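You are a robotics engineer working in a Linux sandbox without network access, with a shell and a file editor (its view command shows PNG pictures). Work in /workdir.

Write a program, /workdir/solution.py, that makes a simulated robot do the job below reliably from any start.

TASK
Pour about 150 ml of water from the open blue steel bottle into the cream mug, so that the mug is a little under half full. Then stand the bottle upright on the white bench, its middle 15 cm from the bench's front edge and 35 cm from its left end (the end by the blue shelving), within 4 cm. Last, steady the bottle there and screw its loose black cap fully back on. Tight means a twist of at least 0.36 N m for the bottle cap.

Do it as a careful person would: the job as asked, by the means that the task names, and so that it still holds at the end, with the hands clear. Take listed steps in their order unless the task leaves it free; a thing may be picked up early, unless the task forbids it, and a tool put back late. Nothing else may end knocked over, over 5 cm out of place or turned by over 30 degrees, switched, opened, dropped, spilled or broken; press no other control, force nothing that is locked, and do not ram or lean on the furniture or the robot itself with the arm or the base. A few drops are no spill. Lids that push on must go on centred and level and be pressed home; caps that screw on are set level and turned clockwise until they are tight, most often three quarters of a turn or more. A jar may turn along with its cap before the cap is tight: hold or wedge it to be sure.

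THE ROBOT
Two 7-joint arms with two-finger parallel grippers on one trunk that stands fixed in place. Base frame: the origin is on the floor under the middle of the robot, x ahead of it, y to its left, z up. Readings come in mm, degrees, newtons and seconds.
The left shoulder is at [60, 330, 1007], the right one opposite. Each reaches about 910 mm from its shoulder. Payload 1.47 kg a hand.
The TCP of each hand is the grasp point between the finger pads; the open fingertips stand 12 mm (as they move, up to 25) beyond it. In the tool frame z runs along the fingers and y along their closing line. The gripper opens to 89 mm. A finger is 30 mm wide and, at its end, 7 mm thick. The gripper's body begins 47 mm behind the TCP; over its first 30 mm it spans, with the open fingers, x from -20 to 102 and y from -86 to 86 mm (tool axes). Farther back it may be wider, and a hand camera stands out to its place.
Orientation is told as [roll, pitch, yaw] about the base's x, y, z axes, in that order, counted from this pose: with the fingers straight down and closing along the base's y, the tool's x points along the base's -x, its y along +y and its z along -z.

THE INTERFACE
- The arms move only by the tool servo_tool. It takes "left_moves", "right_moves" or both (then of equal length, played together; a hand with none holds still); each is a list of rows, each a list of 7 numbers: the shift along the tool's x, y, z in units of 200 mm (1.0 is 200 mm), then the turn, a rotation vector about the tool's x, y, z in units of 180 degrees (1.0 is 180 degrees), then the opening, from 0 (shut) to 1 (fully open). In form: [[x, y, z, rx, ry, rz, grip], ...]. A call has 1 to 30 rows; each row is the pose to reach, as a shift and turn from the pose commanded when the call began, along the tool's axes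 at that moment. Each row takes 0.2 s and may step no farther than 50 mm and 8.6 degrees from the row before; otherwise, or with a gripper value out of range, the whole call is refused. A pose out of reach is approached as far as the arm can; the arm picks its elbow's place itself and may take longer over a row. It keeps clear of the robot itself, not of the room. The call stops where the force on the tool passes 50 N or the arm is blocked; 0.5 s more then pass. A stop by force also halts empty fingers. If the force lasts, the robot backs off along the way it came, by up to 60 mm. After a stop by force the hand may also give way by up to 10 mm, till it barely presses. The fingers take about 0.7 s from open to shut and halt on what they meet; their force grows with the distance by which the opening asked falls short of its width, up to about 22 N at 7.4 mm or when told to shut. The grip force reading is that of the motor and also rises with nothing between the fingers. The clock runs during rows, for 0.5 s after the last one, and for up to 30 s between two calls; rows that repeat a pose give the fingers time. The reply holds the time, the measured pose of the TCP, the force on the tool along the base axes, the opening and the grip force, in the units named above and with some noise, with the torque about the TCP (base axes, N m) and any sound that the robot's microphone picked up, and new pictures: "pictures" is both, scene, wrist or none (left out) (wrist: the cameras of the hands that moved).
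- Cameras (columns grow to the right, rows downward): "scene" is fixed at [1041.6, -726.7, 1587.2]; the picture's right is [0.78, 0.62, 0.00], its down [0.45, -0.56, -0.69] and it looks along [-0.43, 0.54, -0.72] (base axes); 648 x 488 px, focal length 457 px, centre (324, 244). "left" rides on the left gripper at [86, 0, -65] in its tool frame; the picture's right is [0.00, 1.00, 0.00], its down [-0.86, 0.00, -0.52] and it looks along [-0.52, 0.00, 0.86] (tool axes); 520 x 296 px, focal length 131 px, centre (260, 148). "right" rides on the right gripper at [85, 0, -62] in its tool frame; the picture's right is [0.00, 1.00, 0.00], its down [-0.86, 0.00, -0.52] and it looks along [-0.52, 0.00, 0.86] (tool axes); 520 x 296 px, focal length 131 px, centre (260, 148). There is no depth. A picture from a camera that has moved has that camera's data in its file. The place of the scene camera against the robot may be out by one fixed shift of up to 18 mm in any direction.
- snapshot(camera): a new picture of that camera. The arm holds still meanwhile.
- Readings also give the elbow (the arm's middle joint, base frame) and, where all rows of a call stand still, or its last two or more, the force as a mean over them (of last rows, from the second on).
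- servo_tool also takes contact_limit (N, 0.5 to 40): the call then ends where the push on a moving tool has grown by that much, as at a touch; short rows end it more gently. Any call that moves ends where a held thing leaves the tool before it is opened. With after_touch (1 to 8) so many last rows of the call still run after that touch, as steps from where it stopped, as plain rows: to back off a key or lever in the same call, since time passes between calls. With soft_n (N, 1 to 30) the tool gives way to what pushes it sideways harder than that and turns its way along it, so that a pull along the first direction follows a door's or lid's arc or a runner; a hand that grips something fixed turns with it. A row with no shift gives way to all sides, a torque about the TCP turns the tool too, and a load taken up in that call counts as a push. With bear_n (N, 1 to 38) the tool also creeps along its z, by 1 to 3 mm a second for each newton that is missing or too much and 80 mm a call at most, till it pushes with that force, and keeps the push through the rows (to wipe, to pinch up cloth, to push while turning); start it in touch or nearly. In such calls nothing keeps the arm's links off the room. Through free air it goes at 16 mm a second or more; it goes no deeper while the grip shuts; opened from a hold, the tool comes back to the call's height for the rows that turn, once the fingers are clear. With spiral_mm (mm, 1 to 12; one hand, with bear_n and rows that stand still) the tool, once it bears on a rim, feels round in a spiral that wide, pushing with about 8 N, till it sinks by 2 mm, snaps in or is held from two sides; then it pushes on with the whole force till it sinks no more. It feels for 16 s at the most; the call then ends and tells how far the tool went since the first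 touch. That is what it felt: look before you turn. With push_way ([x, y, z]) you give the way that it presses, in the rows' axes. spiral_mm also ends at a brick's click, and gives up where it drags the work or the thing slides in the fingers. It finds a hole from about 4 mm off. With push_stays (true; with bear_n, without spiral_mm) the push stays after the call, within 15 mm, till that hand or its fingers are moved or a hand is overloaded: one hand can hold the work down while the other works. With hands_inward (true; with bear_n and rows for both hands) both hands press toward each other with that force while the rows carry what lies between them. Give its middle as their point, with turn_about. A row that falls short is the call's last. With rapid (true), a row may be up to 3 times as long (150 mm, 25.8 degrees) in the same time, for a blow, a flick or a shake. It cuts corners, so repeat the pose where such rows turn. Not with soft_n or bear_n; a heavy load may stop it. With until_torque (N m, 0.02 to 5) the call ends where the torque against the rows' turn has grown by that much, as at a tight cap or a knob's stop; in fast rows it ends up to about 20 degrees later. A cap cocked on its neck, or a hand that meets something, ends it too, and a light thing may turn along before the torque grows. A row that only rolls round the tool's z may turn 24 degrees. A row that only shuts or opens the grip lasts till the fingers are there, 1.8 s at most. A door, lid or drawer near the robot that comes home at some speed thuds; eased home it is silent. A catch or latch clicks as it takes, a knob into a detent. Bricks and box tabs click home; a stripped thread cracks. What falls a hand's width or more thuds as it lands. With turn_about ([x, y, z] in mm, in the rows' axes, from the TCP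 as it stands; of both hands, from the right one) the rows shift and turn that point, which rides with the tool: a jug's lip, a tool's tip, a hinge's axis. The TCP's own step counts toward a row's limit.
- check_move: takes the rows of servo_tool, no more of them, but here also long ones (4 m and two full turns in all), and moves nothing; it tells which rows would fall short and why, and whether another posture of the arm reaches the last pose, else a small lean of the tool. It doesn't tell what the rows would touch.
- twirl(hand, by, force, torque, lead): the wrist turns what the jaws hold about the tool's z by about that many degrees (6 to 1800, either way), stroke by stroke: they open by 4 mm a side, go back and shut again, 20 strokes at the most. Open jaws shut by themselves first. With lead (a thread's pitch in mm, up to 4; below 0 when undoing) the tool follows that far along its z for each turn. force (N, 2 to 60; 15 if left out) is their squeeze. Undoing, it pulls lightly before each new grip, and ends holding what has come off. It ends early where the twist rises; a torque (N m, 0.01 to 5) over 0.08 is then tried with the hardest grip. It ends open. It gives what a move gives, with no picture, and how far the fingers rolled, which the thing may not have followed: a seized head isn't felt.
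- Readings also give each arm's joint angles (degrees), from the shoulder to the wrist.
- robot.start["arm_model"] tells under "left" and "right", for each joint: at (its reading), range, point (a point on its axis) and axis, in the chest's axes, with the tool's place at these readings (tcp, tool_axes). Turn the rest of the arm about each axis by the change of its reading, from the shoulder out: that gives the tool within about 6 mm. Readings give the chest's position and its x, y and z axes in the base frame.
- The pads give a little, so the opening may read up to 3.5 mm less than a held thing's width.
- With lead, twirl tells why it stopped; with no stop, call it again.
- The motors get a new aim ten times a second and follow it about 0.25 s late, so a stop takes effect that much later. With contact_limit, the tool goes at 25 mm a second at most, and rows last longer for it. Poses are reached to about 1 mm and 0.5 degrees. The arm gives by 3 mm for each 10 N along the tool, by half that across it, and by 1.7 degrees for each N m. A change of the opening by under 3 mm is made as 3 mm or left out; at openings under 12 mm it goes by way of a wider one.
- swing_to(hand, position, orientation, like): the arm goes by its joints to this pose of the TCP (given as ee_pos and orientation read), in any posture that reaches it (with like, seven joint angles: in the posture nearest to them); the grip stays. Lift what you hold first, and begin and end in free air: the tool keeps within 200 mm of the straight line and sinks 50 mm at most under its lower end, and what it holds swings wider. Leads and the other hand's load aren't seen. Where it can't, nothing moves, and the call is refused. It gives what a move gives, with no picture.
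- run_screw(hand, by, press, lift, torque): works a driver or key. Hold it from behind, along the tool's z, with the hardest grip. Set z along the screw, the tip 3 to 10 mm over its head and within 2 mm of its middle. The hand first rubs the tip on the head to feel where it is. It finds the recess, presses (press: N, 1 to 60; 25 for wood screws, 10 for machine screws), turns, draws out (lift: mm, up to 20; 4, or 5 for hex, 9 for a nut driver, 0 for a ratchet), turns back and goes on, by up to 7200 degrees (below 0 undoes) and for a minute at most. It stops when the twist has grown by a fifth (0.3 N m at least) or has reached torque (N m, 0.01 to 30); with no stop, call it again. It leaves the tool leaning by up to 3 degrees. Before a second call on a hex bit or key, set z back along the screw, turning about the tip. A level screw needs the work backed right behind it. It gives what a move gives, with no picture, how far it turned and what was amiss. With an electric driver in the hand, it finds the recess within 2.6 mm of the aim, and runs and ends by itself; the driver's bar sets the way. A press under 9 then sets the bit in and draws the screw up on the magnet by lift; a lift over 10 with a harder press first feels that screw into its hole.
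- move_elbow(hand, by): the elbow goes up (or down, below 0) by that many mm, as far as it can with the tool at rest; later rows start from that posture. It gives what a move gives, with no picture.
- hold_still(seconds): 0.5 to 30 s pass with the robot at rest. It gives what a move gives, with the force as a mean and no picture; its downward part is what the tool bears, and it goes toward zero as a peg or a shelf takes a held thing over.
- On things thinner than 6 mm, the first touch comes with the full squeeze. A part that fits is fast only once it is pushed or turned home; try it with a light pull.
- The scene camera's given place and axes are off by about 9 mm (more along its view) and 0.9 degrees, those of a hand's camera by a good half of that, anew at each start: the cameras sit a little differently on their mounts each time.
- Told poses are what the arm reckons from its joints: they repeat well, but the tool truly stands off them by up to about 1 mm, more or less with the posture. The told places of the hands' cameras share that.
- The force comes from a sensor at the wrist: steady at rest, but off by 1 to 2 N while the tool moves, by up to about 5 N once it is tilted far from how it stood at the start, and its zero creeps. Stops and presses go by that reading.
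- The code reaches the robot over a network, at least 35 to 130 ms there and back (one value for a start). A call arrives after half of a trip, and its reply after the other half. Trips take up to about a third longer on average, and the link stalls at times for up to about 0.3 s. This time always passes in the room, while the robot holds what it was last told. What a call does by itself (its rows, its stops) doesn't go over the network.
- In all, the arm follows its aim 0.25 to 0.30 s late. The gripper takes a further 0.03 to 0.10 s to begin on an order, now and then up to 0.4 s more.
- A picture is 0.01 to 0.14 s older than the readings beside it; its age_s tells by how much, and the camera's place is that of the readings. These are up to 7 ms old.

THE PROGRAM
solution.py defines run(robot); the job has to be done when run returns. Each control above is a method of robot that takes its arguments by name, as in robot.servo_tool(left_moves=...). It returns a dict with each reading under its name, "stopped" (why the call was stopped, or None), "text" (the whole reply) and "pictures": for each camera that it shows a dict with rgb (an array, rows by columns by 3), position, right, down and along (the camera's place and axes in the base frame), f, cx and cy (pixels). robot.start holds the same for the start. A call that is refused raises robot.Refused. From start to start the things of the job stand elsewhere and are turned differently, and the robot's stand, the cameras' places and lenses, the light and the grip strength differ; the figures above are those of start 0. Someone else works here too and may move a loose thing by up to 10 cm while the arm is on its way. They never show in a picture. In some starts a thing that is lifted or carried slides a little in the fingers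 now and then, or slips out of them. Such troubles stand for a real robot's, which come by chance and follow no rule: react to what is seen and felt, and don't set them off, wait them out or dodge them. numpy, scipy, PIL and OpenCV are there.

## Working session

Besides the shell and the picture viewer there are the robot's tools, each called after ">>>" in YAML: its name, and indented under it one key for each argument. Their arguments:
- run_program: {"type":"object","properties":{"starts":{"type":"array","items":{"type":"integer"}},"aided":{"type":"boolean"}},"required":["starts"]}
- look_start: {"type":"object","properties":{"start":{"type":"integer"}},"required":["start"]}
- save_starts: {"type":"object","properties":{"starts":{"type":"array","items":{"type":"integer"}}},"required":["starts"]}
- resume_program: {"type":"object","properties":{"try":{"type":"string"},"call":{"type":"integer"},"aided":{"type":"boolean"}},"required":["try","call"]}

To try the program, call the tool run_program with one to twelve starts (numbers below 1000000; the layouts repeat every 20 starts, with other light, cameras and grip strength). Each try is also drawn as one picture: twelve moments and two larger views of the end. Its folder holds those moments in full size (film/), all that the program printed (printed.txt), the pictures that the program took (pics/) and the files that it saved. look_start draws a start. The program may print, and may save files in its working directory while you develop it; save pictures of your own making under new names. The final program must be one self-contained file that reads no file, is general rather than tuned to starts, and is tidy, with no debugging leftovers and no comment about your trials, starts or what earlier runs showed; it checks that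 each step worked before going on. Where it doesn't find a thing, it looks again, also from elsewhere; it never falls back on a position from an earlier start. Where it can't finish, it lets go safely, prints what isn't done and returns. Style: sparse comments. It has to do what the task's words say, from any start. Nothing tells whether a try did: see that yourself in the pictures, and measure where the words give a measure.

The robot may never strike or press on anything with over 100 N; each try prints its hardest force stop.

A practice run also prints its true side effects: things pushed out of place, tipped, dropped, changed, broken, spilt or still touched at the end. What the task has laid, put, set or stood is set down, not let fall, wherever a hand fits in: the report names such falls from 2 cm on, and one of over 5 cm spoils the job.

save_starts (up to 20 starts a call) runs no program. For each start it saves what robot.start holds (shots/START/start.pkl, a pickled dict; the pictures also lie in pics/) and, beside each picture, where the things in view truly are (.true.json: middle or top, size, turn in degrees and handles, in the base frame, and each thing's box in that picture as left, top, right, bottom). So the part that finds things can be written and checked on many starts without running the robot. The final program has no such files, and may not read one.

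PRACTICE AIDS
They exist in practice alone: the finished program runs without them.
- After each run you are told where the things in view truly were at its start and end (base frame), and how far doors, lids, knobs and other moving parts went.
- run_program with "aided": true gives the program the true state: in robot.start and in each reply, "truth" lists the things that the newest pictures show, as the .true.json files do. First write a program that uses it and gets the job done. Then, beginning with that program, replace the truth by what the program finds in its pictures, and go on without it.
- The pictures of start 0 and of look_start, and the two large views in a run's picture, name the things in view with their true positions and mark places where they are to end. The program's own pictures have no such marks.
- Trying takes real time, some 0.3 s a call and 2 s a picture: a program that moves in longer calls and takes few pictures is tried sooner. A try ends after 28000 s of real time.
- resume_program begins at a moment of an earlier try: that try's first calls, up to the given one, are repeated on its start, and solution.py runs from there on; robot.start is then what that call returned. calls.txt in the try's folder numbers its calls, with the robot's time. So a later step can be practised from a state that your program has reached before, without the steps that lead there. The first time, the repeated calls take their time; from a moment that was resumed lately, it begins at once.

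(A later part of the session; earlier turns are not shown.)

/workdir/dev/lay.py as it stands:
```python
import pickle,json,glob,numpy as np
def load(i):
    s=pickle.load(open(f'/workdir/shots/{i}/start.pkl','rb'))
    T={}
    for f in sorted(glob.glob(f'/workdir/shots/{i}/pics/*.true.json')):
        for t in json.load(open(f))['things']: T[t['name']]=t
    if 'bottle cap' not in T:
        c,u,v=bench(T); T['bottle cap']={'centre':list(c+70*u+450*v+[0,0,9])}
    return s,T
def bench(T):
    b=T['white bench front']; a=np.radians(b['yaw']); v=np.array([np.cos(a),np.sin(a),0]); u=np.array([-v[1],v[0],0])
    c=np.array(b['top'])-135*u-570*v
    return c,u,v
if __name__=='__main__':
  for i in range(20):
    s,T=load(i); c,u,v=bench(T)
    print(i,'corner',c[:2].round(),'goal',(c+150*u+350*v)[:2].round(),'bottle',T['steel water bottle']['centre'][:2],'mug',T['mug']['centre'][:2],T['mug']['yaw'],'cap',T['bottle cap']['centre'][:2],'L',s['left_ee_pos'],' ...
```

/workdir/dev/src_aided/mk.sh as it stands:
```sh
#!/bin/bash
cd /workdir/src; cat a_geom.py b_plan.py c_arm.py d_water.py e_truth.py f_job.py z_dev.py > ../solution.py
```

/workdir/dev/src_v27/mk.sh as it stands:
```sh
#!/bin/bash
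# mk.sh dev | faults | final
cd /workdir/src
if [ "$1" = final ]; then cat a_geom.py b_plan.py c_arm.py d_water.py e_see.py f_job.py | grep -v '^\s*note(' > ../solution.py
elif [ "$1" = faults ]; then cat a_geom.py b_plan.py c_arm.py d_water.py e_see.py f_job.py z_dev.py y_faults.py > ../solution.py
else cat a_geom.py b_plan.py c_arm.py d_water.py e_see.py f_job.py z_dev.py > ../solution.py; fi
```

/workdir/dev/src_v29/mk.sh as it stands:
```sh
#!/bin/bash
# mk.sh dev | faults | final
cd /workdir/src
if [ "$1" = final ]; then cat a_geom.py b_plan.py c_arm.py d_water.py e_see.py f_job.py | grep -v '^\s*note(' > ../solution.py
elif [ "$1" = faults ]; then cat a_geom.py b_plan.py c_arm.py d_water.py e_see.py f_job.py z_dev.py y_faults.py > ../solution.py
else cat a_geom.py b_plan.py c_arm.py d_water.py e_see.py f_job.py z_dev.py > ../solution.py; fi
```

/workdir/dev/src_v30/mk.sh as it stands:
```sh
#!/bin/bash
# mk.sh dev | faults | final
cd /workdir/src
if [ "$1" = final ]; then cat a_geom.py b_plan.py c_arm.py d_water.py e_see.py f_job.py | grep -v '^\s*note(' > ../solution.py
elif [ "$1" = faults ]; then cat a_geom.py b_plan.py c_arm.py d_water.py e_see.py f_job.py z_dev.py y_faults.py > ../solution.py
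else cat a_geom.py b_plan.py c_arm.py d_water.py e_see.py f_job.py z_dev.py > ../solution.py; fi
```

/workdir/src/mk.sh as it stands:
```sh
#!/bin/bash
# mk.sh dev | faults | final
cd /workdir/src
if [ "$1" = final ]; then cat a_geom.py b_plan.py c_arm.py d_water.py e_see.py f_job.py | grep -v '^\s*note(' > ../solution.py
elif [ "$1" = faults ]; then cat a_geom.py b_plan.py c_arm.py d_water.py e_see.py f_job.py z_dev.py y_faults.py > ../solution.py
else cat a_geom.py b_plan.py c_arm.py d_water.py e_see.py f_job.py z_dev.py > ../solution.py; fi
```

>>> run_program:
  starts: [6020,6021,6022,6027,6029,6030,6031,6033,6036,6039]
  aided: true

```text
start 6020: the program ran to its end; ended at 435 s after 287 calls; force stops 0; side effects: none; picture: runs/031_start6020/film.png
truly, at the start (base frame, mm): steel water bottle middle [591.0, -17.0, 866.0], turned 102.0 degrees; mug middle [576.0, -208.0, 807.0], turned -16.0 degrees; white bench front top [635.0, -20.0, 760.0], turned -90.0 degrees
truly, at the end (base frame, mm): steel water bottle middle [651.0, 199.0, 866.0], turned 146.0 degrees; mug middle [576.0, -208.0, 807.0], turned -16.0 degrees; white bench front top [635.0, -20.0, 760.0], turned -90.0 degrees; bottle cap middle [651.0, 199.0, 968.0], turned 30.0 degrees; nail brush middle [805.0, 200.0, 777.0], turned -66.0 degrees; sponge middle [808.0, 340.0, 776.0]; sticker backing card middle [815.0, 60.0, 761.0], turned -90.0 degrees; detector switch middle [868.0, 50.0, 796.0], slid to 0.0 (shut 0.0, open 16.0)
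truly, parts that move: detector switch slides from 0 (shut) to 16 (open) mm: 0 at the start, 0 to 0 on the way, 0 at the end; boot tongue turns from 0 (shut) to 75 (open) degrees: -0 at the start, -0 to -0 on the way, -0 at the end
FAULT bottle late
Setback: the mug has moved.
Setback: the bottle has moved.
Done: about 146 ml poured.

start 6021: the program ran to its end; ended at 561 s after 358 calls; force stops 0; side effects: none; picture: runs/031_start6021/film.png
truly, at the start (base frame, mm): steel water bottle middle [618.0, -125.0, 866.0], turned -135.0 degrees; mug middle [681.0, -431.0, 807.0], turned -3.0 degrees; white bench front top [635.0, -70.0, 760.0], turned -90.0 degrees; bottle cap middle [570.0, 50.0, 769.0], turned -90.0 degrees
truly, at the end (base frame, mm): steel water bottle middle [650.0, 150.0, 866.0], turned -127.0 degrees; mug middle [681.0, -431.0, 807.0], turned -3.0 degrees; white bench front top [635.0, -70.0, 760.0], turned -90.0 degrees; bottle cap middle [650.0, 150.0, 968.0], turned 17.0 degrees; nail brush middle [805.0, 150.0, 777.0], turned -66.0 degrees; sponge middle [808.0, 290.0, 776.0]; sticker backing card middle [815.0, 10.0, 761.0], turned -90.0 degrees; detector switch middle [868.0, 0.0, 796.0], slid to 0.0 (shut 0.0, open 16.0)
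truly, parts that move: boot tongue turns from 0 (shut) to 75 (open) degrees: -0 at the start, -0 to -0 on the way, -0 at the end; detector switch slides from 0 (shut) to 16 (open) mm: 0 at the start, 0 to 0 on the way, 0 at the end; count key slides from 0 (shut) to 6 (open) mm: -0 at the start, -0 to -0 on the way, -0 at the end; zero key slides from 0 (shut) to 6 (open) mm: -0 at the start, -0 to -0 on the way, -0 at the end
FAULT twirl
Setback: the cap did not run down its thread.
Done: about 150 ml poured.

start 6022: the program ran to its end; ended at 504 s after 352 calls; force stops 0; side effects: none; picture: runs/031_start6022/film.png
truly, at the start (base frame, mm): steel water bottle middle [632.0, 78.0, 866.0], turned -147.0 degrees; mug middle [555.0, -202.0, 807.0], turned -30.0 degrees; white bench front top [585.0, -20.0, 760.0], turned -90.0 degrees; bottle cap middle [520.0, 100.0, 769.0], turned -90.0 degrees
truly, at the end (base frame, mm): steel water bottle middle [599.0, 200.0, 866.0], turned -150.0 degrees; mug middle [555.0, -202.0, 807.0], turned -30.0 degrees; white bench front top [585.0, -20.0, 760.0], turned -90.0 degrees; bottle cap middle [599.0, 200.0, 968.0], turned -32.0 degrees; nail brush middle [755.0, 200.0, 777.0], turned -66.0 degrees; sponge middle [758.0, 340.0, 776.0]; sticker backing card middle [765.0, 60.0, 761.0], turned -90.0 degrees; detector switch middle [818.0, 50.0, 796.0], slid to 0.0 (shut 0.0, open 16.0)
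truly, parts that move: detector switch slides from 0 (shut) to 16 (open) mm: 0 at the start, 0 to 0 on the way, 0 at the end; boot tongue turns from 0 (shut) to 75 (open) degrees: -0 at the start, -0 to -0 on the way, -0 at the end
FAULT late 20
Setback: injected.
Done: about 148 ml poured.

start 6027: the program ran to its end; ended at 489 s after 339 calls; force stops 0; side effects: none; picture: runs/031_start6027/film.png
truly, at the start (base frame, mm): steel water bottle middle [592.0, -77.0, 866.0], turned -163.0 degrees; mug middle [756.0, 98.0, 807.0], turned 71.0 degrees; white bench front top [685.0, 30.0, 760.0], turned -90.0 degrees
truly, at the end (base frame, mm): steel water bottle middle [700.0, 250.0, 866.0], turned -153.0 degrees; mug middle [756.0, 98.0, 807.0], turned 71.0 degrees; white bench front top [685.0, 30.0, 760.0], turned -90.0 degrees; bottle cap middle [700.0, 250.0, 968.0], turned -60.0 degrees; nail brush middle [855.0, 250.0, 777.0], turned -66.0 degrees; sponge middle [858.0, 390.0, 776.0]; sticker backing card middle [865.0, 110.0, 761.0], turned -90.0 degrees; detector switch middle [918.0, 100.0, 796.0], slid to 0.0 (shut 0.0, open 16.0)
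truly, parts that move: boot tongue turns from 0 (shut) to 75 (open) degrees: -0 at the start, -0 to -0 on the way, -0 at the end; detector switch slides from 0 (shut) to 16 (open) mm: 0 at the start, 0 to 0 on the way, 0 at the end
FAULT late 17
Setback: injected.
Done: about 146 ml poured.

start 6029: the program ran to its end; ended at 444 s after 312 calls; force stops 0; side effects: none; picture: runs/031_start6029/film.png
truly, at the start (base frame, mm): steel water bottle middle [720.0, -141.0, 866.0], turned 74.0 degrees; mug middle [688.0, -435.0, 807.0], turned -142.0 degrees; white bench front top [635.0, -20.0, 760.0], turned -90.0 degrees; bottle cap middle [570.0, 100.0, 769.0], turned -90.0 degrees
truly, at the end (base frame, mm): steel water bottle middle [649.0, 201.0, 866.0], turned 116.0 degrees; mug middle [688.0, -435.0, 807.0], turned -141.0 degrees; white bench front top [635.0, -20.0, 760.0], turned -90.0 degrees; bottle cap middle [649.0, 201.0, 968.0], turned -19.0 degrees; nail brush middle [805.0, 200.0, 777.0], turned -66.0 degrees; sponge middle [808.0, 340.0, 776.0]; sticker backing card middle [815.0, 60.0, 761.0], turned -90.0 degrees; detector switch middle [868.0, 50.0, 796.0], slid to 0.0 (shut 0.0, open 16.0)
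truly, parts that move: boot tongue turns from 0 (shut) to 75 (open) degrees: -0 at the start, -0 to -0 on the way, -0 at the end; detector switch slides from 0 (shut) to 16 (open) mm: 0 at the start, 0 to 0 on the way, 0 at the end; count key slides from 0 (shut) to 6 (open) mm: -0 at the start, -0 to -0 on the way, -0 at the end; zero key slides from 0 (shut) to 6 (open) mm: -0 at the start, -0 to -0 on the way, -0 at the end
FAULT late 8
Setback: injected.
Done: about 149 ml poured.

start 6030: the program ran to its end; ended at 364 s after 277 calls; force stops 0; side effects: none; picture: runs/031_start6030/film.png
truly, at the start (base frame, mm): steel water bottle middle [638.0, -61.0, 866.0], turned -3.0 degrees; mug middle [644.0, -201.0, 807.0], turned 168.0 degrees; white bench front top [635.0, 30.0, 760.0], turned -90.0 degrees; bottle cap middle [570.0, 150.0, 769.0], turned -90.0 degrees
truly, at the end (base frame, mm): steel water bottle middle [650.0, 249.0, 866.0], turned 30.0 degrees; mug middle [644.0, -201.0, 807.0], turned 168.0 degrees; white bench front top [635.0, 30.0, 760.0], turned -90.0 degrees; bottle cap middle [650.0, 249.0, 968.0], turned -26.0 degrees
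truly, parts that move: boot tongue turns from 0 (shut) to 75 (open) degrees: -0 at the start, -0 to -0 on the way, -0 at the end; detector switch slides from 0 (shut) to 16 (open) mm: 0 at the start, 0 to 0 on the way, 0 at the end; count key slides from 0 (shut) to 6 (open) mm: -0 at the start, -0 to -0 on the way, -0 at the end; zero key slides from 0 (shut) to 6 (open) mm: -0 at the start, -0 to -0 on the way, -0 at the end
FAULT late 23
Setback: injected.
Done: about 149 ml poured.

start 6031: the program ran to its end; ended at 465 s after 323 calls; force stops 0; side effects: none; picture: runs/031_start6031/film.png
truly, at the start (base frame, mm): steel water bottle middle [606.0, -52.0, 866.0], turned -40.0 degrees; mug middle [721.0, -200.0, 807.0], turned 88.0 degrees; white bench front top [635.0, -20.0, 760.0], turned -90.0 degrees
truly, at the end (base frame, mm): steel water bottle middle [652.0, 201.0, 866.0], turned -3.0 degrees; mug middle [721.0, -200.0, 807.0], turned 88.0 degrees; white bench front top [635.0, -20.0, 760.0], turned -90.0 degrees; bottle cap middle [652.0, 201.0, 968.0], turned -18.0 degrees; nail brush middle [805.0, 200.0, 777.0], turned -66.0 degrees; sticker backing card middle [815.0, 60.0, 761.0], turned -90.0 degrees; detector switch middle [868.0, 50.0, 796.0], slid to 0.0 (shut 0.0, open 16.0); pen middle [810.0, -60.0, 765.0], turned -10.0 degrees; sponge middle [808.0, 340.0, 776.0]
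truly, parts that move: boot tongue turns from 0 (shut) to 75 (open) degrees: -0 at the start, -0 to -0 on the way, -0 at the end; detector switch slides from 0 (shut) to 16 (open) mm: 0 at the start, 0 to 0 on the way, 0 at the end; count key slides from 0 (shut) to 6 (open) mm: -0 at the start, -0 to -0 on the way, -0 at the end; zero key slides from 0 (shut) to 6 (open) mm: -0 at the start, -0 to -0 on the way, -0 at the end
FAULT late 11
Setback: injected.
Done: about 151 ml poured.

start 6033: the program ran to its end; ended at 351 s after 254 calls; force stops 0; side effects: none; picture: runs/031_start6033/film.png
truly, at the start (base frame, mm): steel water bottle middle [633.0, -191.0, 866.0], turned -10.0 degrees; mug middle [509.0, -178.0, 807.0], turned -4.0 degrees; white bench front top [585.0, -70.0, 760.0], turned -90.0 degrees; bottle cap middle [520.0, 50.0, 769.0], turned -90.0 degrees
truly, at the end (base frame, mm): steel water bottle middle [600.0, 151.0, 866.0], turned -21.0 degrees; mug middle [509.0, -178.0, 807.0], turned -4.0 degrees; white bench front top [585.0, -70.0, 760.0], turned -90.0 degrees; bottle cap middle [600.0, 151.0, 968.0], turned 40.0 degrees; nail brush middle [755.0, 150.0, 777.0], turned -66.0 degrees; sponge middle [758.0, 290.0, 776.0]; sticker backing card middle [765.0, 10.0, 761.0], turned -90.0 degrees; detector switch middle [818.0, 0.0, 796.0], slid to 0.0 (shut 0.0, open 16.0)
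truly, parts that move: boot tongue turns from 0 (shut) to 75 (open) degrees: -0 at the start, -0 to -0 on the way, -0 at the end; detector switch slides from 0 (shut) to 16 (open) mm: 0 at the start, 0 to 0 on the way, 0 at the end; count key slides from 0 (shut) to 6 (open) mm: -0 at the start, -0 to -0 on the way, -0 at the end; zero key slides from 0 (shut) to 6 (open) mm: -0 at the start, -0 to -0 on the way, -0 at the end
FAULT cap
Setback: the cap has moved.
Done: about 161 ml poured.

start 6036: the program ran to its end; ended at 623 s after 399 calls; force stops 0; side effects: none; picture: runs/031_start6036/film.png
truly, at the start (base frame, mm): steel water bottle middle [334.0, -383.0, 866.0], turned -134.0 degrees; mug middle [142.0, -794.0, 807.0], turned -161.0 degrees; white bench front top [400.0, -428.0, 760.0], turned -135.0 degrees; boot tongue middle [376.0, -776.0, 868.0], turned to -0.0 degrees (shut 0.0, open 75.0); pen middle [495.0, -580.0, 765.0], turned -55.0 degrees; detector switch middle [613.0, -543.0, 796.0], slid to 0.0 (shut 0.0, open 16.0); boot upper middle [380.0, -777.0, 827.0], turned -131.0 degrees; sticker backing card middle [583.0, -499.0, 761.0], turned -135.0 degrees; bottle cap middle [438.0, -297.0, 769.0], turned -135.0 degrees
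truly, at the end (base frame, mm): steel water bottle middle [565.0, -284.0, 866.0], turned -96.0 degrees; mug middle [142.0, -794.0, 807.0], turned -161.0 degrees; white bench front top [400.0, -428.0, 760.0], turned -135.0 degrees; bottle cap middle [565.0, -284.0, 967.0], turned -73.0 degrees; nail brush middle [675.0, -392.0, 777.0], turned -111.0 degrees; sticker backing card middle [583.0, -499.0, 761.0], turned -135.0 degrees; sponge middle [776.0, -296.0, 776.0]; detector switch middle [613.0, -543.0, 796.0], slid to 0.0 (shut 0.0, open 16.0); boot tongue middle [376.0, -776.0, 868.0], turned to -0.0 degrees (shut 0.0, open 75.0)
truly, parts that move: boot tongue turns from 0 (shut) to 75 (open) degrees: -0 at the start, -0 to -0 on the way, -0 at the end; detector switch slides from 0 (shut) to 16 (open) mm: 0 at the start, 0 to 0 on the way, 0 at the end; count key slides from 0 (shut) to 6 (open) mm: -0 at the start, -0 to -0 on the way, -0 at the end; zero key slides from 0 (shut) to 6 (open) mm: -0 at the start, -0 to -0 on the way, -0 at the end
FAULT seat
Setback: the cap does not go onto the neck.
Setback: the right arm was stopped: stopped in row 6 (right hand): the held thing left the tool; the commanded pose is now the measured one.
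Setback: the cap lay upside down.
Done: about 155 ml poured.

start 6039: the program ran to its end; ended at 486 s after 334 calls; force stops 0; side effects: none; picture: runs/031_start6039/film.png
truly, at the start (base frame, mm): steel water bottle middle [629.0, 42.0, 866.0], turned -26.0 degrees; mug middle [567.0, -361.0, 807.0], turned -120.0 degrees; white bench front top [585.0, -70.0, 760.0], turned -90.0 degrees; bottle cap middle [520.0, 50.0, 769.0], turned -90.0 degrees
truly, at the end (base frame, mm): steel water bottle middle [599.0, 152.0, 866.0], turned -33.0 degrees; mug middle [567.0, -361.0, 807.0], turned -120.0 degrees; white bench front top [585.0, -70.0, 760.0], turned -90.0 degrees; bottle cap middle [599.0, 152.0, 968.0], turned -32.0 degrees; nail brush middle [755.0, 150.0, 777.0], turned -66.0 degrees; sponge middle [758.0, 290.0, 776.0]; sticker backing card middle [765.0, 10.0, 761.0], turned -90.0 degrees; detector switch middle [818.0, 0.0, 796.0], slid to 0.0 (shut 0.0, open 16.0)
truly, parts that move: detector switch slides from 0 (shut) to 16 (open) mm: 0 at the start, 0 to 0 on the way, 0 at the end; boot tongue turns from 0 (shut) to 75 (open) degrees: -0 at the start, -0 to -0 on the way, -0 at the end; count key slides from 0 (shut) to 6 (open) mm: -0 at the start, -0 to -0 on the way, -0 at the end; zero key slides from 0 (shut) to 6 (open) mm: -0 at the start, -0 to -0 on the way, -0 at the end
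FAULT late 14
Setback: injected.
Done: about 150 ml poured.
```

```bash
cd /workdir/runs; grep "gauged\|poured\|weight\|water" 031_start6033/notes.txt | cut -c1-200; cut -c1-110 031_start6033/pour.txt | tail -75; cd ../dev; python3 -c "
import lay; st,T=lay.load(9); print(T['mug'])
import pickle
def entries(d):
    with open(d+'/log.pkl','rb') as f:
        while True:
            try: yield pickle.load(f)
            except EOFError: return
last=None
for e in entries('/workdir/runs/031_start6029'):
    for t in e['truth']:
        if t['name']=='mug' and (t['centre'],t['yaw'])!=last: last=(t['centre'],t['yaw']); print(e['state']['time'],e['tag'],last)
"
```

```text
weight 4.85 [5.13, 5.09, 4.64] 0.1
   water 0 None 0.064068004 3.7567482
   water 0 None 0.06899229 3.9413288
   water 29 [31.87 32.63 32.88 33.13 33.25] 0.8148601 3.6755133
   water 29 [32.13 32.49 33.08 33.34 33.84] 0.80666393 3.6899989
   gauged 112.64 [103.33 104.15] 74.73
   water 28 [32.27 32.73 32.87 33.09 36.  ] 0.9902115 3.9542766
   water 29 [46.25 46.6  46.93 47.19 47.48] 0.8122988 3.6067286
   water 29 [46.5  46.87 47.09 47.42 50.6 ] 0.7805904 3.7455027
   gauged 157.57 [160.56 161.18] 82.37
poured 160.56 fill 340.68 rate 3.89 202.9
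POUR weigh 120.65 73.5 4.82 0.0
POUR move 121.45 73.5 76.9 1
POUR weigh 122.55 77.1 4.91 0.0
POUR move 123.45 77.1 80.3 1
POUR weigh 124.55 80.3 5.0 0.1
POUR move 125.35 80.3 83.4 1
POUR weigh 126.45 83.5 4.82 7.83
POUR weigh 127.45 83.5 4.75 16.04
POUR weigh 128.55 83.5 4.7 22.32
POUR move 129.35 83.5 84.2 1
POUR weigh 130.35 84.2 4.55 34.68
POUR weigh 131.45 84.2 4.5 40.43
POUR move 132.25 84.2 85.2 1
POUR weigh 133.35 85.4 4.42 57.16
POUR weigh 134.35 85.4 4.33 65.87
POUR weigh 135.45 85.4 4.28 72.26
POUR weigh 136.45 85.4 4.24 76.45
POUR move 137.25 85.4 86.3 1
POUR weigh 138.35 86.3 4.19 88.73
POUR weigh 139.35 86.3 4.13 95.12
POUR weigh 140.45 86.3 4.09 100.17
POUR weigh 141.55 86.3 4.04 103.64
POUR weigh 142.55 86.3 4.01 105.95
POUR weigh 143.65 86.3 4.0 107.86
POUR move 144.45 86.3 87.1 1
POUR weigh 145.45 87.1 4.07 115.01
POUR weigh 146.55 87.1 4.0 120.38
POUR move 147.95 87.1 73.7 4
POUR move 148.75 73.7 74.8 1
POUR weigh 149.85 74.7 4.11 118.16
POUR move 150.65 74.7 74.0 1
POUR weigh 151.65 74.0 4.04 115.72
POUR move 152.45 74.0 74.8 1
POUR weigh 153.55 74.8 4.17 112.93
POUR move 154.35 74.8 73.5 1
POUR weigh 155.45 73.6 3.99 112.64
POUR move 157.05 73.6 55.9 5
POUR move 158.55 55.9 44.3 3
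POUR move 160.75 44.3 62.3 7
POUR weigh 161.85 62.2 3.85 104.33
POUR move 163.25 62.2 72.3 4
POUR weigh 164.25 72.4 3.66 104.49
POUR move 165.25 72.4 65.8 2
POUR move 167.25 65.8 82.3 6
POUR weigh 168.35 82.3 3.86 103.74
POUR move 169.15 82.3 81.6 1
POUR weigh 170.15 81.6 4.06 103.73
POUR move 170.95 81.6 82.3 1
POUR weigh 172.05 82.3 3.77 103.74
POUR move 173.65 82.3 81.6 1
POUR weigh 174.75 81.6 3.71 103.75
POUR move 176.35 81.6 84.8 1
POUR weigh 177.35 84.8 3.91 103.75
POUR move 178.15 84.8 88.4 1
POUR weigh 179.25 88.4 3.63 117.25
POUR weigh 180.35 88.4 3.58 126.28
POUR weigh 181.35 88.4 3.52 132.38
POUR weigh 182.45 88.4 3.45 137.2
POUR weigh 183.45 88.4 3.43 140.51
POUR weigh 184.55 88.4 3.4 143.15
POUR weigh 185.55 88.4 3.41 144.87
POUR move 186.35 88.4 89.3 1
POUR weigh 187.45 89.3 3.46 154.33
POUR move 188.45 89.3 81.5 2
POUR move 189.25 81.5 82.1 1
POUR weigh 190.25 82.1 3.18 157.55
POUR move 191.15 82.1 81.6 1
POUR weigh 192.15 81.6 3.14 157.57
POUR move 192.95 81.6 82.2 1
POUR weigh 194.05 82.1 3.2 157.58
POUR move 194.85 82.1 81.8 1
POUR weigh 195.85 81.8 3.45 157.57
POUR move 197.85 81.8 55.9 7
POUR move 199.45 55.9 44.1 3
POUR move 202.65 44.1 0.1 12
{'name': 'mug', 'centre': [688.0, -435.0, 807.0], 'size': [116.0, 78.0, 95.0], 'yaw': -142.0, 'tilt': 0, 'foot_top_z': [760.0, 855.0], 'handles': [[646.0, -469.0, 815.0]], 'box': [222, 364, 277, 404]}
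2.1 survey ([688.0, -435.0, 807.0], -142.0)
151.2 check_hold ([688.0, -435.0, 807.0], -141.0)
```

```bash
cd /workdir/dev; cat wloop.py | head -70
```

```text
import sys, math, numpy as np
src=''.join(open('/workdir/src/'+f).read() for f in ['a_geom.py','b_plan.py','c_arm.py','d_water.py','e_see.py','f_job.py'])
G={}; exec(src,G); G['note']=lambda *a:None
from wfit import table
VAR={'fit':(38,.76,5.05,336),'p15':(39,1.5,1.97,358),'r34':(34,.63,5,281),'slow':(34,1.5,.6,300),'lin':(38,1,4,337)}
def wide(r):
    tilts=np.arange(20,125.1,1.0); heads=np.arange(0,40.1,1.0); z=np.arange(4.5,213,1.0); rad=np.interp(z,(150,188),(r,18.5)); T=[]
    for t in tilts:
        s,c=math.sin(math.radians(t)),math.cos(math.radians(t)); x=np.clip((heads[:,None]-18.5*s+(213-z)*c)/s/rad,-1,1)
        T.append(np.sum(rad**2*(np.pi/2+np.arcsin(x)+x*np.sqrt(1-x*x)),-1)/1000)
    return tilts,heads,np.array(T)
TAB={k:wide(v[0]) for k,v in VAR.items()}
class Sim:
    def __init__(s,var,dfill,seed,blind):
        s.rng=np.random.default_rng(seed); s.r,s.p,s.k,f=VAR[var]; s.tab=TAB[var]; s.fill=s.level=f+dfill; s.t=0; s.a=0; s.blind=blind
        s.off=s.rng.normal(0,.2); s.jump=s.rng.choice([.07,.08,.1,.1,.16,.25]); s.j=0; s.slope=s.rng.normal(0,.012); s.zero=s.rng.normal(0,2); s.peak=0
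        s.weight=4.84+dfill*.00981+s.rng.normal(0,.1); s.link=s; s.calls=0
    @property
    def last(s): return {'time':s.t+.25}
    @property
    def R(s): return np.array([[0,0,0],[0,0,0],[math.cos(math.radians(s.a)),0,0]])
    def adv(s,dt,to=None):
        n=max(1,round(dt/.05)); a0=s.a
        for i in range(n):
            a=(a0 if to is None else a0+(to-a0)*(i+.5)/n)+s.off
            if a>21:
                j=int(a-20); f=a-20-j; V=s.tab[2][j]*(1-f)+s.tab[2][j+1]*f; q=s.k*np.interp(s.level,V,s.tab[1])**s.p; s.level-=q*dt/n; s.peak=max(s.peak,q)
        s.t+=dt; s.zero+=s.rng.normal(0,.008*dt**.5)
        if to is not None: s.a=to
    def follow(s,poses):
        s.adv(s.rng.uniform(.5,.75)); s.adv(.2*len(poses),max(poses[-1]+s.rng.normal(0,.2),0)); s.j=s.rng.normal(0,s.jump); s.calls+=1
    def weigh(s):
        s.adv(1.05); s.calls+=1; return s.level*.00981+s.zero+s.j+s.slope*s.a+s.rng.normal(0,.014)
class P(G['Pour']):
    def pose(self,t): return t
    def look(self,locate,tilt):
        self.tip_to(tilt); s=self.arm; v=s.fill-s.level
        return None if s.blind or v<28 else v+s.rng.normal(0,1.2)
def one(var,df,seed,blind):
    s=Sim(var,df,seed,blind); p=P(s,{'side':1,'yaw':0.},s.weight,0.); p.measure_out(None); return s.fill-s.level,s.t,s.peak,p.water.poured
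if __name__=='__main__':
    N=int(sys.argv[1])
    for blind in (0,1):
      for var in VAR:
        for df in ((0,) if var!='fit' else (0,-100,100,200)):
            o=np.array([one(var,df,i,blind) for i in range(N)])
            print('blind' if blind else 'gauge',var,df,'poured %.0f sd %.1f min %.0f max %.0f'%(o[:,0].mean(),o[:,0].std(),o[:,0].min(),o[:,0].max()),'t %.0f peak %.0f/%.0f'%(o[:,1].mean(),o[:,2].mean(),o[:,2].max()),flush=True)
```

```bash
cd /workdir/dev; sed -i "s/^G={}; exec(src,G)/import os; src=src.replace('max(1.4 * flow, 5)','max(1.4 * flow, %s)'%os.environ.get('TH','5'))\nG={}; exec(src,G)/" wloop.py; (TH=5 OMP_NUM_THREADS=1 timeout 500 python3 wloop.py 40 > /tmp/w5.txt 2>&1 & TH=7 OMP_NUM_THREADS=1 timeout 500 python3 wloop.py 40 > /tmp/w7.txt 2>&1; wait); paste /tmp/w5.txt /tmp/w7.txt | column -t -s $'\t'
```

```text
bash: column: command not found
```

```bash
paste /tmp/w5.txt /tmp/w7.txt
```

```text
gauge fit 0 poured 150 sd 3.8 min 143 max 161 t 89 peak 12/14	gauge fit 0 poured 147 sd 3.3 min 144 max 156 t 88 peak 12/14
gauge fit -100 poured 150 sd 3.8 min 145 max 157 t 92 peak 12/14	gauge fit -100 poured 147 sd 3.1 min 143 max 156 t 91 peak 12/15
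gauge fit 100 poured 150 sd 4.5 min 144 max 160 t 88 peak 12/14	gauge fit 100 poured 148 sd 4.0 min 143 max 159 t 88 peak 12/14
gauge fit 200 poured 151 sd 4.7 min 144 max 163 t 90 peak 12/15	gauge fit 200 poured 148 sd 3.1 min 143 max 158 t 89 peak 12/15
gauge p15 0 poured 150 sd 3.6 min 146 max 162 t 89 peak 15/19	gauge p15 0 poured 149 sd 4.3 min 144 max 163 t 89 peak 15/19
gauge r34 0 poured 147 sd 3.6 min 142 max 154 t 95 peak 10/12	gauge r34 0 poured 147 sd 3.7 min 141 max 154 t 99 peak 10/12
gauge slow 0 poured 148 sd 3.8 min 142 max 159 t 94 peak 9/11	gauge slow 0 poured 147 sd 3.6 min 140 max 155 t 96 peak 9/11
gauge lin 0 poured 150 sd 4.1 min 144 max 161 t 89 peak 13/16	gauge lin 0 poured 148 sd 3.5 min 143 max 157 t 89 peak 13/16
blind fit 0 poured 150 sd 6.4 min 135 max 162 t 89 peak 12/14	blind fit 0 poured 148 sd 5.7 min 136 max 161 t 88 peak 12/14
blind fit -100 poured 149 sd 7.2 min 126 max 166 t 92 peak 12/14	blind fit -100 poured 147 sd 6.1 min 135 max 166 t 92 peak 12/14
blind fit 100 poured 150 sd 7.1 min 137 max 167 t 88 peak 12/14	blind fit 100 poured 148 sd 5.7 min 136 max 161 t 87 peak 12/14
blind fit 200 poured 149 sd 5.3 min 135 max 162 t 89 peak 12/13	blind fit 200 poured 147 sd 6.1 min 132 max 162 t 88 peak 12/13
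blind p15 0 poured 153 sd 5.7 min 141 max 170 t 90 peak 15/19	blind p15 0 poured 151 sd 7.1 min 138 max 175 t 89 peak 15/19
blind r34 0 poured 141 sd 6.4 min 128 max 155 t 89 peak 10/11	blind r34 0 poured 140 sd 5.2 min 128 max 150 t 89 peak 10/11
blind slow 0 poured 144 sd 8.3 min 121 max 167 t 91 peak 9/10	blind slow 0 poured 141 sd 7.5 min 121 max 158 t 90 peak 9/10
blind lin 0 poured 150 sd 6.2 min 138 max 167 t 90 peak 13/16	blind lin 0 poured 148 sd 6.6 min 135 max 172 t 89 peak 13/16
```

```bash
cd /workdir/src; ./mk.sh final; cd ..; python3 dev/lint.py; md5sum solution.py; cp solution.py dev/final_a.py; tail -45 solution.py
```

```text
notes: 0 open: 0
1ccdbf02746b96c26dc2f6a03288175b  solution.py
                arm.holds = None
            elif arm.holds == "cap" and arm.low:
                self.lift_cap(arm)
            self.withdraw(arm)
            if self.other(arm).low and not self.other(arm).holds:
                self.park(arm)
        if self.holding("cap"):
            self.put_cap_down(self.holding("cap"))

    def work(self):
        """Do what is left of the job, from whatever state it is in."""
        if not (self.oriented and self.holding("bottle")):
            self.empty_hands()
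        if not self.oriented:
            self.survey()
        self.settle_bottle()
        if not self.standing and self.crowds_cap(self.spot):
            self.shift_cap()
            self.settle_bottle()
        if self.standing and not self.capped:
            self.screw_cap()
        if not self.standing:
            raise Moved("the bottle is off its spot")

    def undone(self):
        steps = {f"pouring {POUR_ML:.0f} ml ({self.poured:.0f} ml are in the mug)": self.poured > POUR_ML - 25,
                 "standing the bottle on its spot": self.standing, "screwing the cap on": self.capped}
        return [step for step, done in steps.items() if not done]


def run(robot):
    job, setbacks = Job(robot), []
    while len(setbacks) < 16 and all(setbacks.count(words) < 6 for words in setbacks):
        try:
            job.work()
            break
        except (Setback, ValueError) as setback:
            print(f"Setback: {setback}.")
            setbacks.append(str(setback))
            job.oriented &= isinstance(setback, Moved)
    for _ in range(2):
        with contextlib.suppress(Setback, ValueError):
            job.empty_hands()
    undone = job.undone()
    print("Not done: " + "; ".join(undone) + "." if undone else f"Done: about {job.poured:.0f} ml poured.")
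```

>>> run_program:
  starts: [71240,183521,290462,354983,417704,528365,631146,742927,853608,964289,105870,216551]

```text
start 71240: the program ran to its end; ended at 322 s after 239 calls; force stops 0; side effects: none; picture: runs/032_start71240/film.png
truly, at the start (base frame, mm): steel water bottle middle [591.0, -17.0, 866.0], turned 102.0 degrees; mug middle [576.0, -208.0, 807.0], turned -16.0 degrees; white bench front top [635.0, -20.0, 760.0], turned -90.0 degrees; bottle cap middle [570.0, 100.0, 769.0], turned -90.0 degrees
truly, at the end (base frame, mm): steel water bottle middle [649.0, 200.0, 866.0], turned 147.0 degrees; mug middle [576.0, -208.0, 807.0], turned -16.0 degrees; white bench front top [635.0, -20.0, 760.0], turned -90.0 degrees; bottle cap middle [649.0, 200.0, 967.0], turned 28.0 degrees; nail brush middle [805.0, 200.0, 777.0], turned -66.0 degrees; sponge middle [808.0, 340.0, 776.0]; sticker backing card middle [815.0, 60.0, 761.0], turned -90.0 degrees; detector switch middle [868.0, 50.0, 796.0], slid to 0.0 (shut 0.0, open 16.0)
truly, parts that move: detector switch slides from 0 (shut) to 16 (open) mm: 0 at the start, 0 to 0 on the way, 0 at the end; boot tongue turns from 0 (shut) to 75 (open) degrees: -0 at the start, -0 to -0 on the way, -0 at the end
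Done: about 148 ml poured.

start 183521: the program ran to its end; ended at 337 s after 242 calls; force stops 0; side effects: none; picture: runs/032_start183521/film.png
truly, at the start (base frame, mm): steel water bottle middle [618.0, -125.0, 866.0], turned -135.0 degrees; mug middle [681.0, -431.0, 807.0], turned -3.0 degrees; white bench front top [635.0, -70.0, 760.0], turned -90.0 degrees; bottle cap middle [570.0, 50.0, 769.0], turned -90.0 degrees
truly, at the end (base frame, mm): steel water bottle middle [650.0, 149.0, 866.0], turned -112.0 degrees; mug middle [681.0, -431.0, 807.0], turned -3.0 degrees; bottle cap middle [650.0, 149.0, 968.0], turned 24.0 degrees; nail brush middle [805.0, 150.0, 777.0], turned -66.0 degrees; detector switch middle [868.0, 0.0, 796.0], slid to 0.0 (shut 0.0, open 16.0); sticker backing card middle [815.0, 10.0, 761.0], turned -90.0 degrees; pen middle [810.0, -110.0, 765.0], turned -10.0 degrees; sponge middle [808.0, 290.0, 776.0]
truly, parts that move: boot tongue turns from 0 (shut) to 75 (open) degrees: -0 at the start, -0 to -0 on the way, -0 at the end; detector switch slides from 0 (shut) to 16 (open) mm: 0 at the start, 0 to 0 on the way, 0 at the end; count key slides from 0 (shut) to 6 (open) mm: -0 at the start, -0 to -0 on the way, -0 at the end; zero key slides from 0 (shut) to 6 (open) mm: -0 at the start, -0 to -0 on the way, -0 at the end
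Done: about 145 ml poured.

start 290462: the program ran to its end; ended at 332 s after 251 calls; force stops 0; side effects: none; picture: runs/032_start290462/film.png
truly, at the start (base frame, mm): steel water bottle middle [632.0, 78.0, 866.0], turned -147.0 degrees; mug middle [555.0, -202.0, 807.0], turned -30.0 degrees; white bench front top [585.0, -20.0, 760.0], turned -90.0 degrees; bottle cap middle [520.0, 100.0, 769.0], turned -90.0 degrees
truly, at the end (base frame, mm): steel water bottle middle [600.0, 200.0, 866.0], turned -140.0 degrees; mug middle [555.0, -202.0, 807.0], turned -30.0 degrees; white bench front top [585.0, -20.0, 760.0], turned -90.0 degrees; bottle cap middle [600.0, 200.0, 968.0], turned -22.0 degrees; nail brush middle [755.0, 200.0, 777.0], turned -66.0 degrees; sponge middle [758.0, 340.0, 776.0]; sticker backing card middle [765.0, 60.0, 761.0], turned -90.0 degrees; detector switch middle [818.0, 50.0, 796.0], slid to 0.0 (shut 0.0, open 16.0)
truly, parts that move: detector switch slides from 0 (shut) to 16 (open) mm: 0 at the start, 0 to 0 on the way, 0 at the end; boot tongue turns from 0 (shut) to 75 (open) degrees: -0 at the start, -0 to -0 on the way, -0 at the end
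Done: about 150 ml poured.

start 354983: the program ran to its end; ended at 308 s after 211 calls; force stops 0; side effects: none; picture: runs/032_start354983/film.png
truly, at the start (base frame, mm): steel water bottle middle [645.0, -23.0, 866.0], turned -150.0 degrees; mug middle [660.0, -174.0, 807.0], turned -39.0 degrees; white bench front top [635.0, -20.0, 760.0], turned -90.0 degrees
truly, at the end (base frame, mm): steel water bottle middle [651.0, 199.0, 866.0], turned -93.0 degrees; mug middle [660.0, -174.0, 807.0], turned -39.0 degrees; white bench front top [635.0, -20.0, 760.0], turned -90.0 degrees; bottle cap middle [651.0, 199.0, 968.0], turned 36.0 degrees; nail brush middle [805.0, 200.0, 777.0], turned -66.0 degrees; sponge middle [808.0, 340.0, 776.0]; sticker backing card middle [815.0, 60.0, 761.0], turned -90.0 degrees; detector switch middle [868.0, 50.0, 796.0], slid to 0.0 (shut 0.0, open 16.0)
truly, parts that move: detector switch slides from 0 (shut) to 16 (open) mm: 0 at the start, 0 to 0 on the way, 0 at the end; boot tongue turns from 0 (shut) to 75 (open) degrees: -0 at the start, -0 to -0 on the way, -0 at the end
Done: about 146 ml poured.

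start 417704: the program ran to its end; ended at 345 s after 246 calls; force stops 0; side effects: none; picture: runs/032_start417704/film.png
truly, at the start (base frame, mm): steel water bottle middle [775.0, -38.0, 866.0], turned -87.0 degrees; mug middle [677.0, -182.0, 807.0], turned 96.0 degrees; white bench front top [685.0, -70.0, 760.0], turned -90.0 degrees
truly, at the end (base frame, mm): steel water bottle middle [697.0, 151.0, 866.0], turned -68.0 degrees; mug middle [677.0, -182.0, 807.0], turned 96.0 degrees; white bench front top [685.0, -70.0, 760.0], turned -90.0 degrees; bottle cap middle [697.0, 151.0, 968.0], turned 8.0 degrees; nail brush middle [855.0, 150.0, 777.0], turned -66.0 degrees; sponge middle [858.0, 290.0, 776.0]; sticker backing card middle [865.0, 10.0, 761.0], turned -90.0 degrees
truly, parts that move: detector switch slides from 0 (shut) to 16 (open) mm: 0 at the start, 0 to 0 on the way, 0 at the end; boot tongue turns from 0 (shut) to 75 (open) degrees: -0 at the start, -0 to -0 on the way, -0 at the end
Done: about 149 ml poured.

start 528365: the program ran to its end; ended at 325 s after 243 calls; force stops 0; side effects: none; picture: runs/032_start528365/film.png
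truly, at the start (base frame, mm): steel water bottle middle [782.0, 44.0, 866.0], turned 179.0 degrees; mug middle [622.0, -129.0, 807.0], turned 29.0 degrees; white bench front top [685.0, -20.0, 760.0], turned -90.0 degrees
truly, at the end (base frame, mm): steel water bottle middle [700.0, 201.0, 866.0], turned -155.0 degrees; mug middle [622.0, -129.0, 807.0], turned 29.0 degrees; white bench front top [685.0, -20.0, 760.0], turned -90.0 degrees; bottle cap middle [700.0, 201.0, 968.0], turned 26.0 degrees; nail brush middle [855.0, 200.0, 777.0], turned -66.0 degrees; sponge middle [858.0, 340.0, 776.0]; sticker backing card middle [865.0, 60.0, 761.0], turned -90.0 degrees
truly, parts that move: detector switch slides from 0 (shut) to 16 (open) mm: 0 at the start, 0 to 0 on the way, 0 at the end; boot tongue turns from 0 (shut) to 75 (open) degrees: -0 at the start, -0 to -0 on the way, -0 at the end
Done: about 147 ml poured.

start 631146: the program ran to its end; ended at 349 s after 268 calls; force stops 0; side effects: none; picture: runs/032_start631146/film.png
truly, at the start (base frame, mm): steel water bottle middle [564.0, -194.0, 866.0], turned 103.0 degrees; mug middle [666.0, -200.0, 807.0], turned 89.0 degrees; white bench front top [635.0, -70.0, 760.0], turned -90.0 degrees
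truly, at the end (base frame, mm): steel water bottle middle [656.0, 158.0, 866.0], turned 167.0 degrees; mug middle [666.0, -200.0, 807.0], turned 89.0 degrees; white bench front top [635.0, -70.0, 760.0], turned -90.0 degrees; bottle cap middle [656.0, 158.0, 968.0], turned 26.0 degrees; nail brush middle [805.0, 150.0, 777.0], turned -66.0 degrees; sponge middle [808.0, 290.0, 776.0]; sticker backing card middle [815.0, 10.0, 761.0], turned -90.0 degrees; detector switch middle [868.0, 0.0, 796.0], slid to 0.0 (shut 0.0, open 16.0)
truly, parts that move: boot tongue turns from 0 (shut) to 75 (open) degrees: -0 at the start, -0 to -0 on the way, -0 at the end; detector switch slides from 0 (shut) to 16 (open) mm: 0 at the start, 0 to 0 on the way, 0 at the end
Done: about 153 ml poured.

start 742927: the program ran to its end; ended at 331 s after 239 calls; force stops 0; side effects: none; picture: runs/032_start742927/film.png
truly, at the start (base frame, mm): steel water bottle middle [592.0, -77.0, 866.0], turned -163.0 degrees; mug middle [756.0, 98.0, 807.0], turned 71.0 degrees; white bench front top [685.0, 30.0, 760.0], turned -90.0 degrees
truly, at the end (base frame, mm): steel water bottle middle [700.0, 251.0, 866.0], turned -153.0 degrees; mug middle [756.0, 98.0, 807.0], turned 71.0 degrees; white bench front top [685.0, 30.0, 760.0], turned -90.0 degrees; bottle cap middle [700.0, 251.0, 968.0], turned 20.0 degrees; nail brush middle [855.0, 250.0, 777.0], turned -66.0 degrees; sponge middle [858.0, 390.0, 776.0]; sticker backing card middle [865.0, 110.0, 761.0], turned -90.0 degrees; detector switch middle [918.0, 100.0, 796.0], slid to 0.0 (shut 0.0, open 16.0)
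truly, parts that move: boot tongue turns from 0 (shut) to 75 (open) degrees: -0 at the start, -0 to -0 on the way, -0 at the end; detector switch slides from 0 (shut) to 16 (open) mm: 0 at the start, 0 to 0 on the way, 0 at the end
Done: about 149 ml poured.

start 853608: the program ran to its end; ended at 340 s after 244 calls; force stops 0; side effects: none; picture: runs/032_start853608/film.png
truly, at the start (base frame, mm): steel water bottle middle [519.0, 1.0, 866.0], turned -174.0 degrees; mug middle [513.0, -269.0, 807.0], turned -154.0 degrees; white bench front top [585.0, -20.0, 760.0], turned -90.0 degrees; bottle cap middle [520.0, 100.0, 769.0], turned -90.0 degrees
truly, at the end (base frame, mm): steel water bottle middle [602.0, 202.0, 866.0], turned -143.0 degrees; mug middle [513.0, -269.0, 807.0], turned -154.0 degrees; white bench front top [585.0, -20.0, 760.0], turned -90.0 degrees; bottle cap middle [602.0, 202.0, 968.0], turned 19.0 degrees; nail brush middle [755.0, 200.0, 777.0], turned -66.0 degrees; sponge middle [758.0, 340.0, 776.0]; sticker backing card middle [765.0, 60.0, 761.0], turned -90.0 degrees; detector switch middle [818.0, 50.0, 796.0], slid to 0.0 (shut 0.0, open 16.0)
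truly, parts that move: detector switch slides from 0 (shut) to 16 (open) mm: 0 at the start, 0 to 0 on the way, 0 at the end; boot tongue turns from 0 (shut) to 75 (open) degrees: -0 at the start, -0 to -0 on the way, -0 at the end; count key slides from 0 (shut) to 6 (open) mm: -0 at the start, -0 to -0 on the way, -0 at the end
Done: about 163 ml poured.

start 964289: the program ran to its end; ended at 352 s after 250 calls; force stops 0; side effects: none; picture: runs/032_start964289/film.png
truly, at the start (base frame, mm): steel water bottle middle [720.0, -141.0, 866.0], turned 74.0 degrees; mug middle [688.0, -435.0, 807.0], turned -142.0 degrees; white bench front top [635.0, -20.0, 760.0], turned -90.0 degrees
truly, at the end (base frame, mm): steel water bottle middle [647.0, 203.0, 866.0], turned 103.0 degrees; mug middle [688.0, -435.0, 807.0], turned -142.0 degrees; bottle cap middle [647.0, 203.0, 968.0], turned -25.0 degrees; nail brush middle [805.0, 200.0, 777.0], turned -66.0 degrees; detector switch middle [868.0, 50.0, 796.0], slid to 0.0 (shut 0.0, open 16.0); sticker backing card middle [815.0, 60.0, 761.0], turned -90.0 degrees; pen middle [810.0, -60.0, 765.0], turned -10.0 degrees; sponge middle [808.0, 340.0, 776.0]
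truly, parts that move: boot tongue turns from 0 (shut) to 75 (open) degrees: -0 at the start, -0 to -0 on the way, -0 at the end; detector switch slides from 0 (shut) to 16 (open) mm: 0 at the start, 0 to 0 on the way, 0 at the end; count key slides from 0 (shut) to 6 (open) mm: -0 at the start, -0 to -0 on the way, -0 at the end; zero key slides from 0 (shut) to 6 (open) mm: -0 at the start, -0 to -0 on the way, -0 at the end
Done: about 146 ml poured.

start 105870: the program ran to its end; ended at 340 s after 236 calls; force stops 0; side effects: none; picture: runs/032_start105870/film.png
truly, at the start (base frame, mm): steel water bottle middle [638.0, -61.0, 866.0], turned -3.0 degrees; mug middle [644.0, -201.0, 807.0], turned 168.0 degrees; white bench front top [635.0, 30.0, 760.0], turned -90.0 degrees
truly, at the end (base frame, mm): steel water bottle middle [648.0, 248.0, 866.0], turned 29.0 degrees; mug middle [644.0, -201.0, 807.0], turned 168.0 degrees; white bench front top [635.0, 30.0, 760.0], turned -90.0 degrees; bottle cap middle [648.0, 248.0, 968.0], turned -28.0 degrees; nail brush middle [805.0, 250.0, 777.0], turned -66.0 degrees; sponge middle [808.0, 390.0, 776.0]; sticker backing card middle [815.0, 110.0, 761.0], turned -90.0 degrees; detector switch middle [868.0, 100.0, 796.0], slid to 0.0 (shut 0.0, open 16.0)
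truly, parts that move: boot tongue turns from 0 (shut) to 75 (open) degrees: -0 at the start, -0 to -0 on the way, -0 at the end; detector switch slides from 0 (shut) to 16 (open) mm: 0 at the start, 0 to 0 on the way, 0 at the end; count key slides from 0 (shut) to 6 (open) mm: -0 at the start, -0 to -0 on the way, -0 at the end; zero key slides from 0 (shut) to 6 (open) mm: -0 at the start, -0 to -0 on the way, -0 at the end
Done: about 151 ml poured.

start 216551: the program ran to its end; ended at 334 s after 241 calls; force stops 0; side effects: none; picture: runs/032_start216551/film.png
truly, at the start (base frame, mm): steel water bottle middle [606.0, -52.0, 866.0], turned -40.0 degrees; mug middle [721.0, -200.0, 807.0], turned 88.0 degrees; white bench front top [635.0, -20.0, 760.0], turned -90.0 degrees; bottle cap middle [570.0, 100.0, 769.0], turned -90.0 degrees
truly, at the end (base frame, mm): steel water bottle middle [650.0, 199.0, 866.0], turned -3.0 degrees; mug middle [721.0, -200.0, 807.0], turned 88.0 degrees; white bench front top [635.0, -20.0, 760.0], turned -90.0 degrees; bottle cap middle [650.0, 199.0, 968.0], turned -16.0 degrees; nail brush middle [805.0, 200.0, 777.0], turned -66.0 degrees; sticker backing card middle [815.0, 60.0, 761.0], turned -90.0 degrees; detector switch middle [868.0, 50.0, 796.0], slid to 0.0 (shut 0.0, open 16.0); pen middle [810.0, -60.0, 765.0], turned -10.0 degrees; sponge middle [808.0, 340.0, 776.0]
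truly, parts that move: boot tongue turns from 0 (shut) to 75 (open) degrees: -0 at the start, -0 to -0 on the way, -0 at the end; detector switch slides from 0 (shut) to 16 (open) mm: 0 at the start, 0 to 0 on the way, 0 at the end; count key slides from 0 (shut) to 6 (open) mm: -0 at the start, -0 to -0 on the way, -0 at the end; zero key slides from 0 (shut) to 6 (open) mm: -0 at the start, -0 to -0 on the way, -0 at the end
Done: about 149 ml poured.
```

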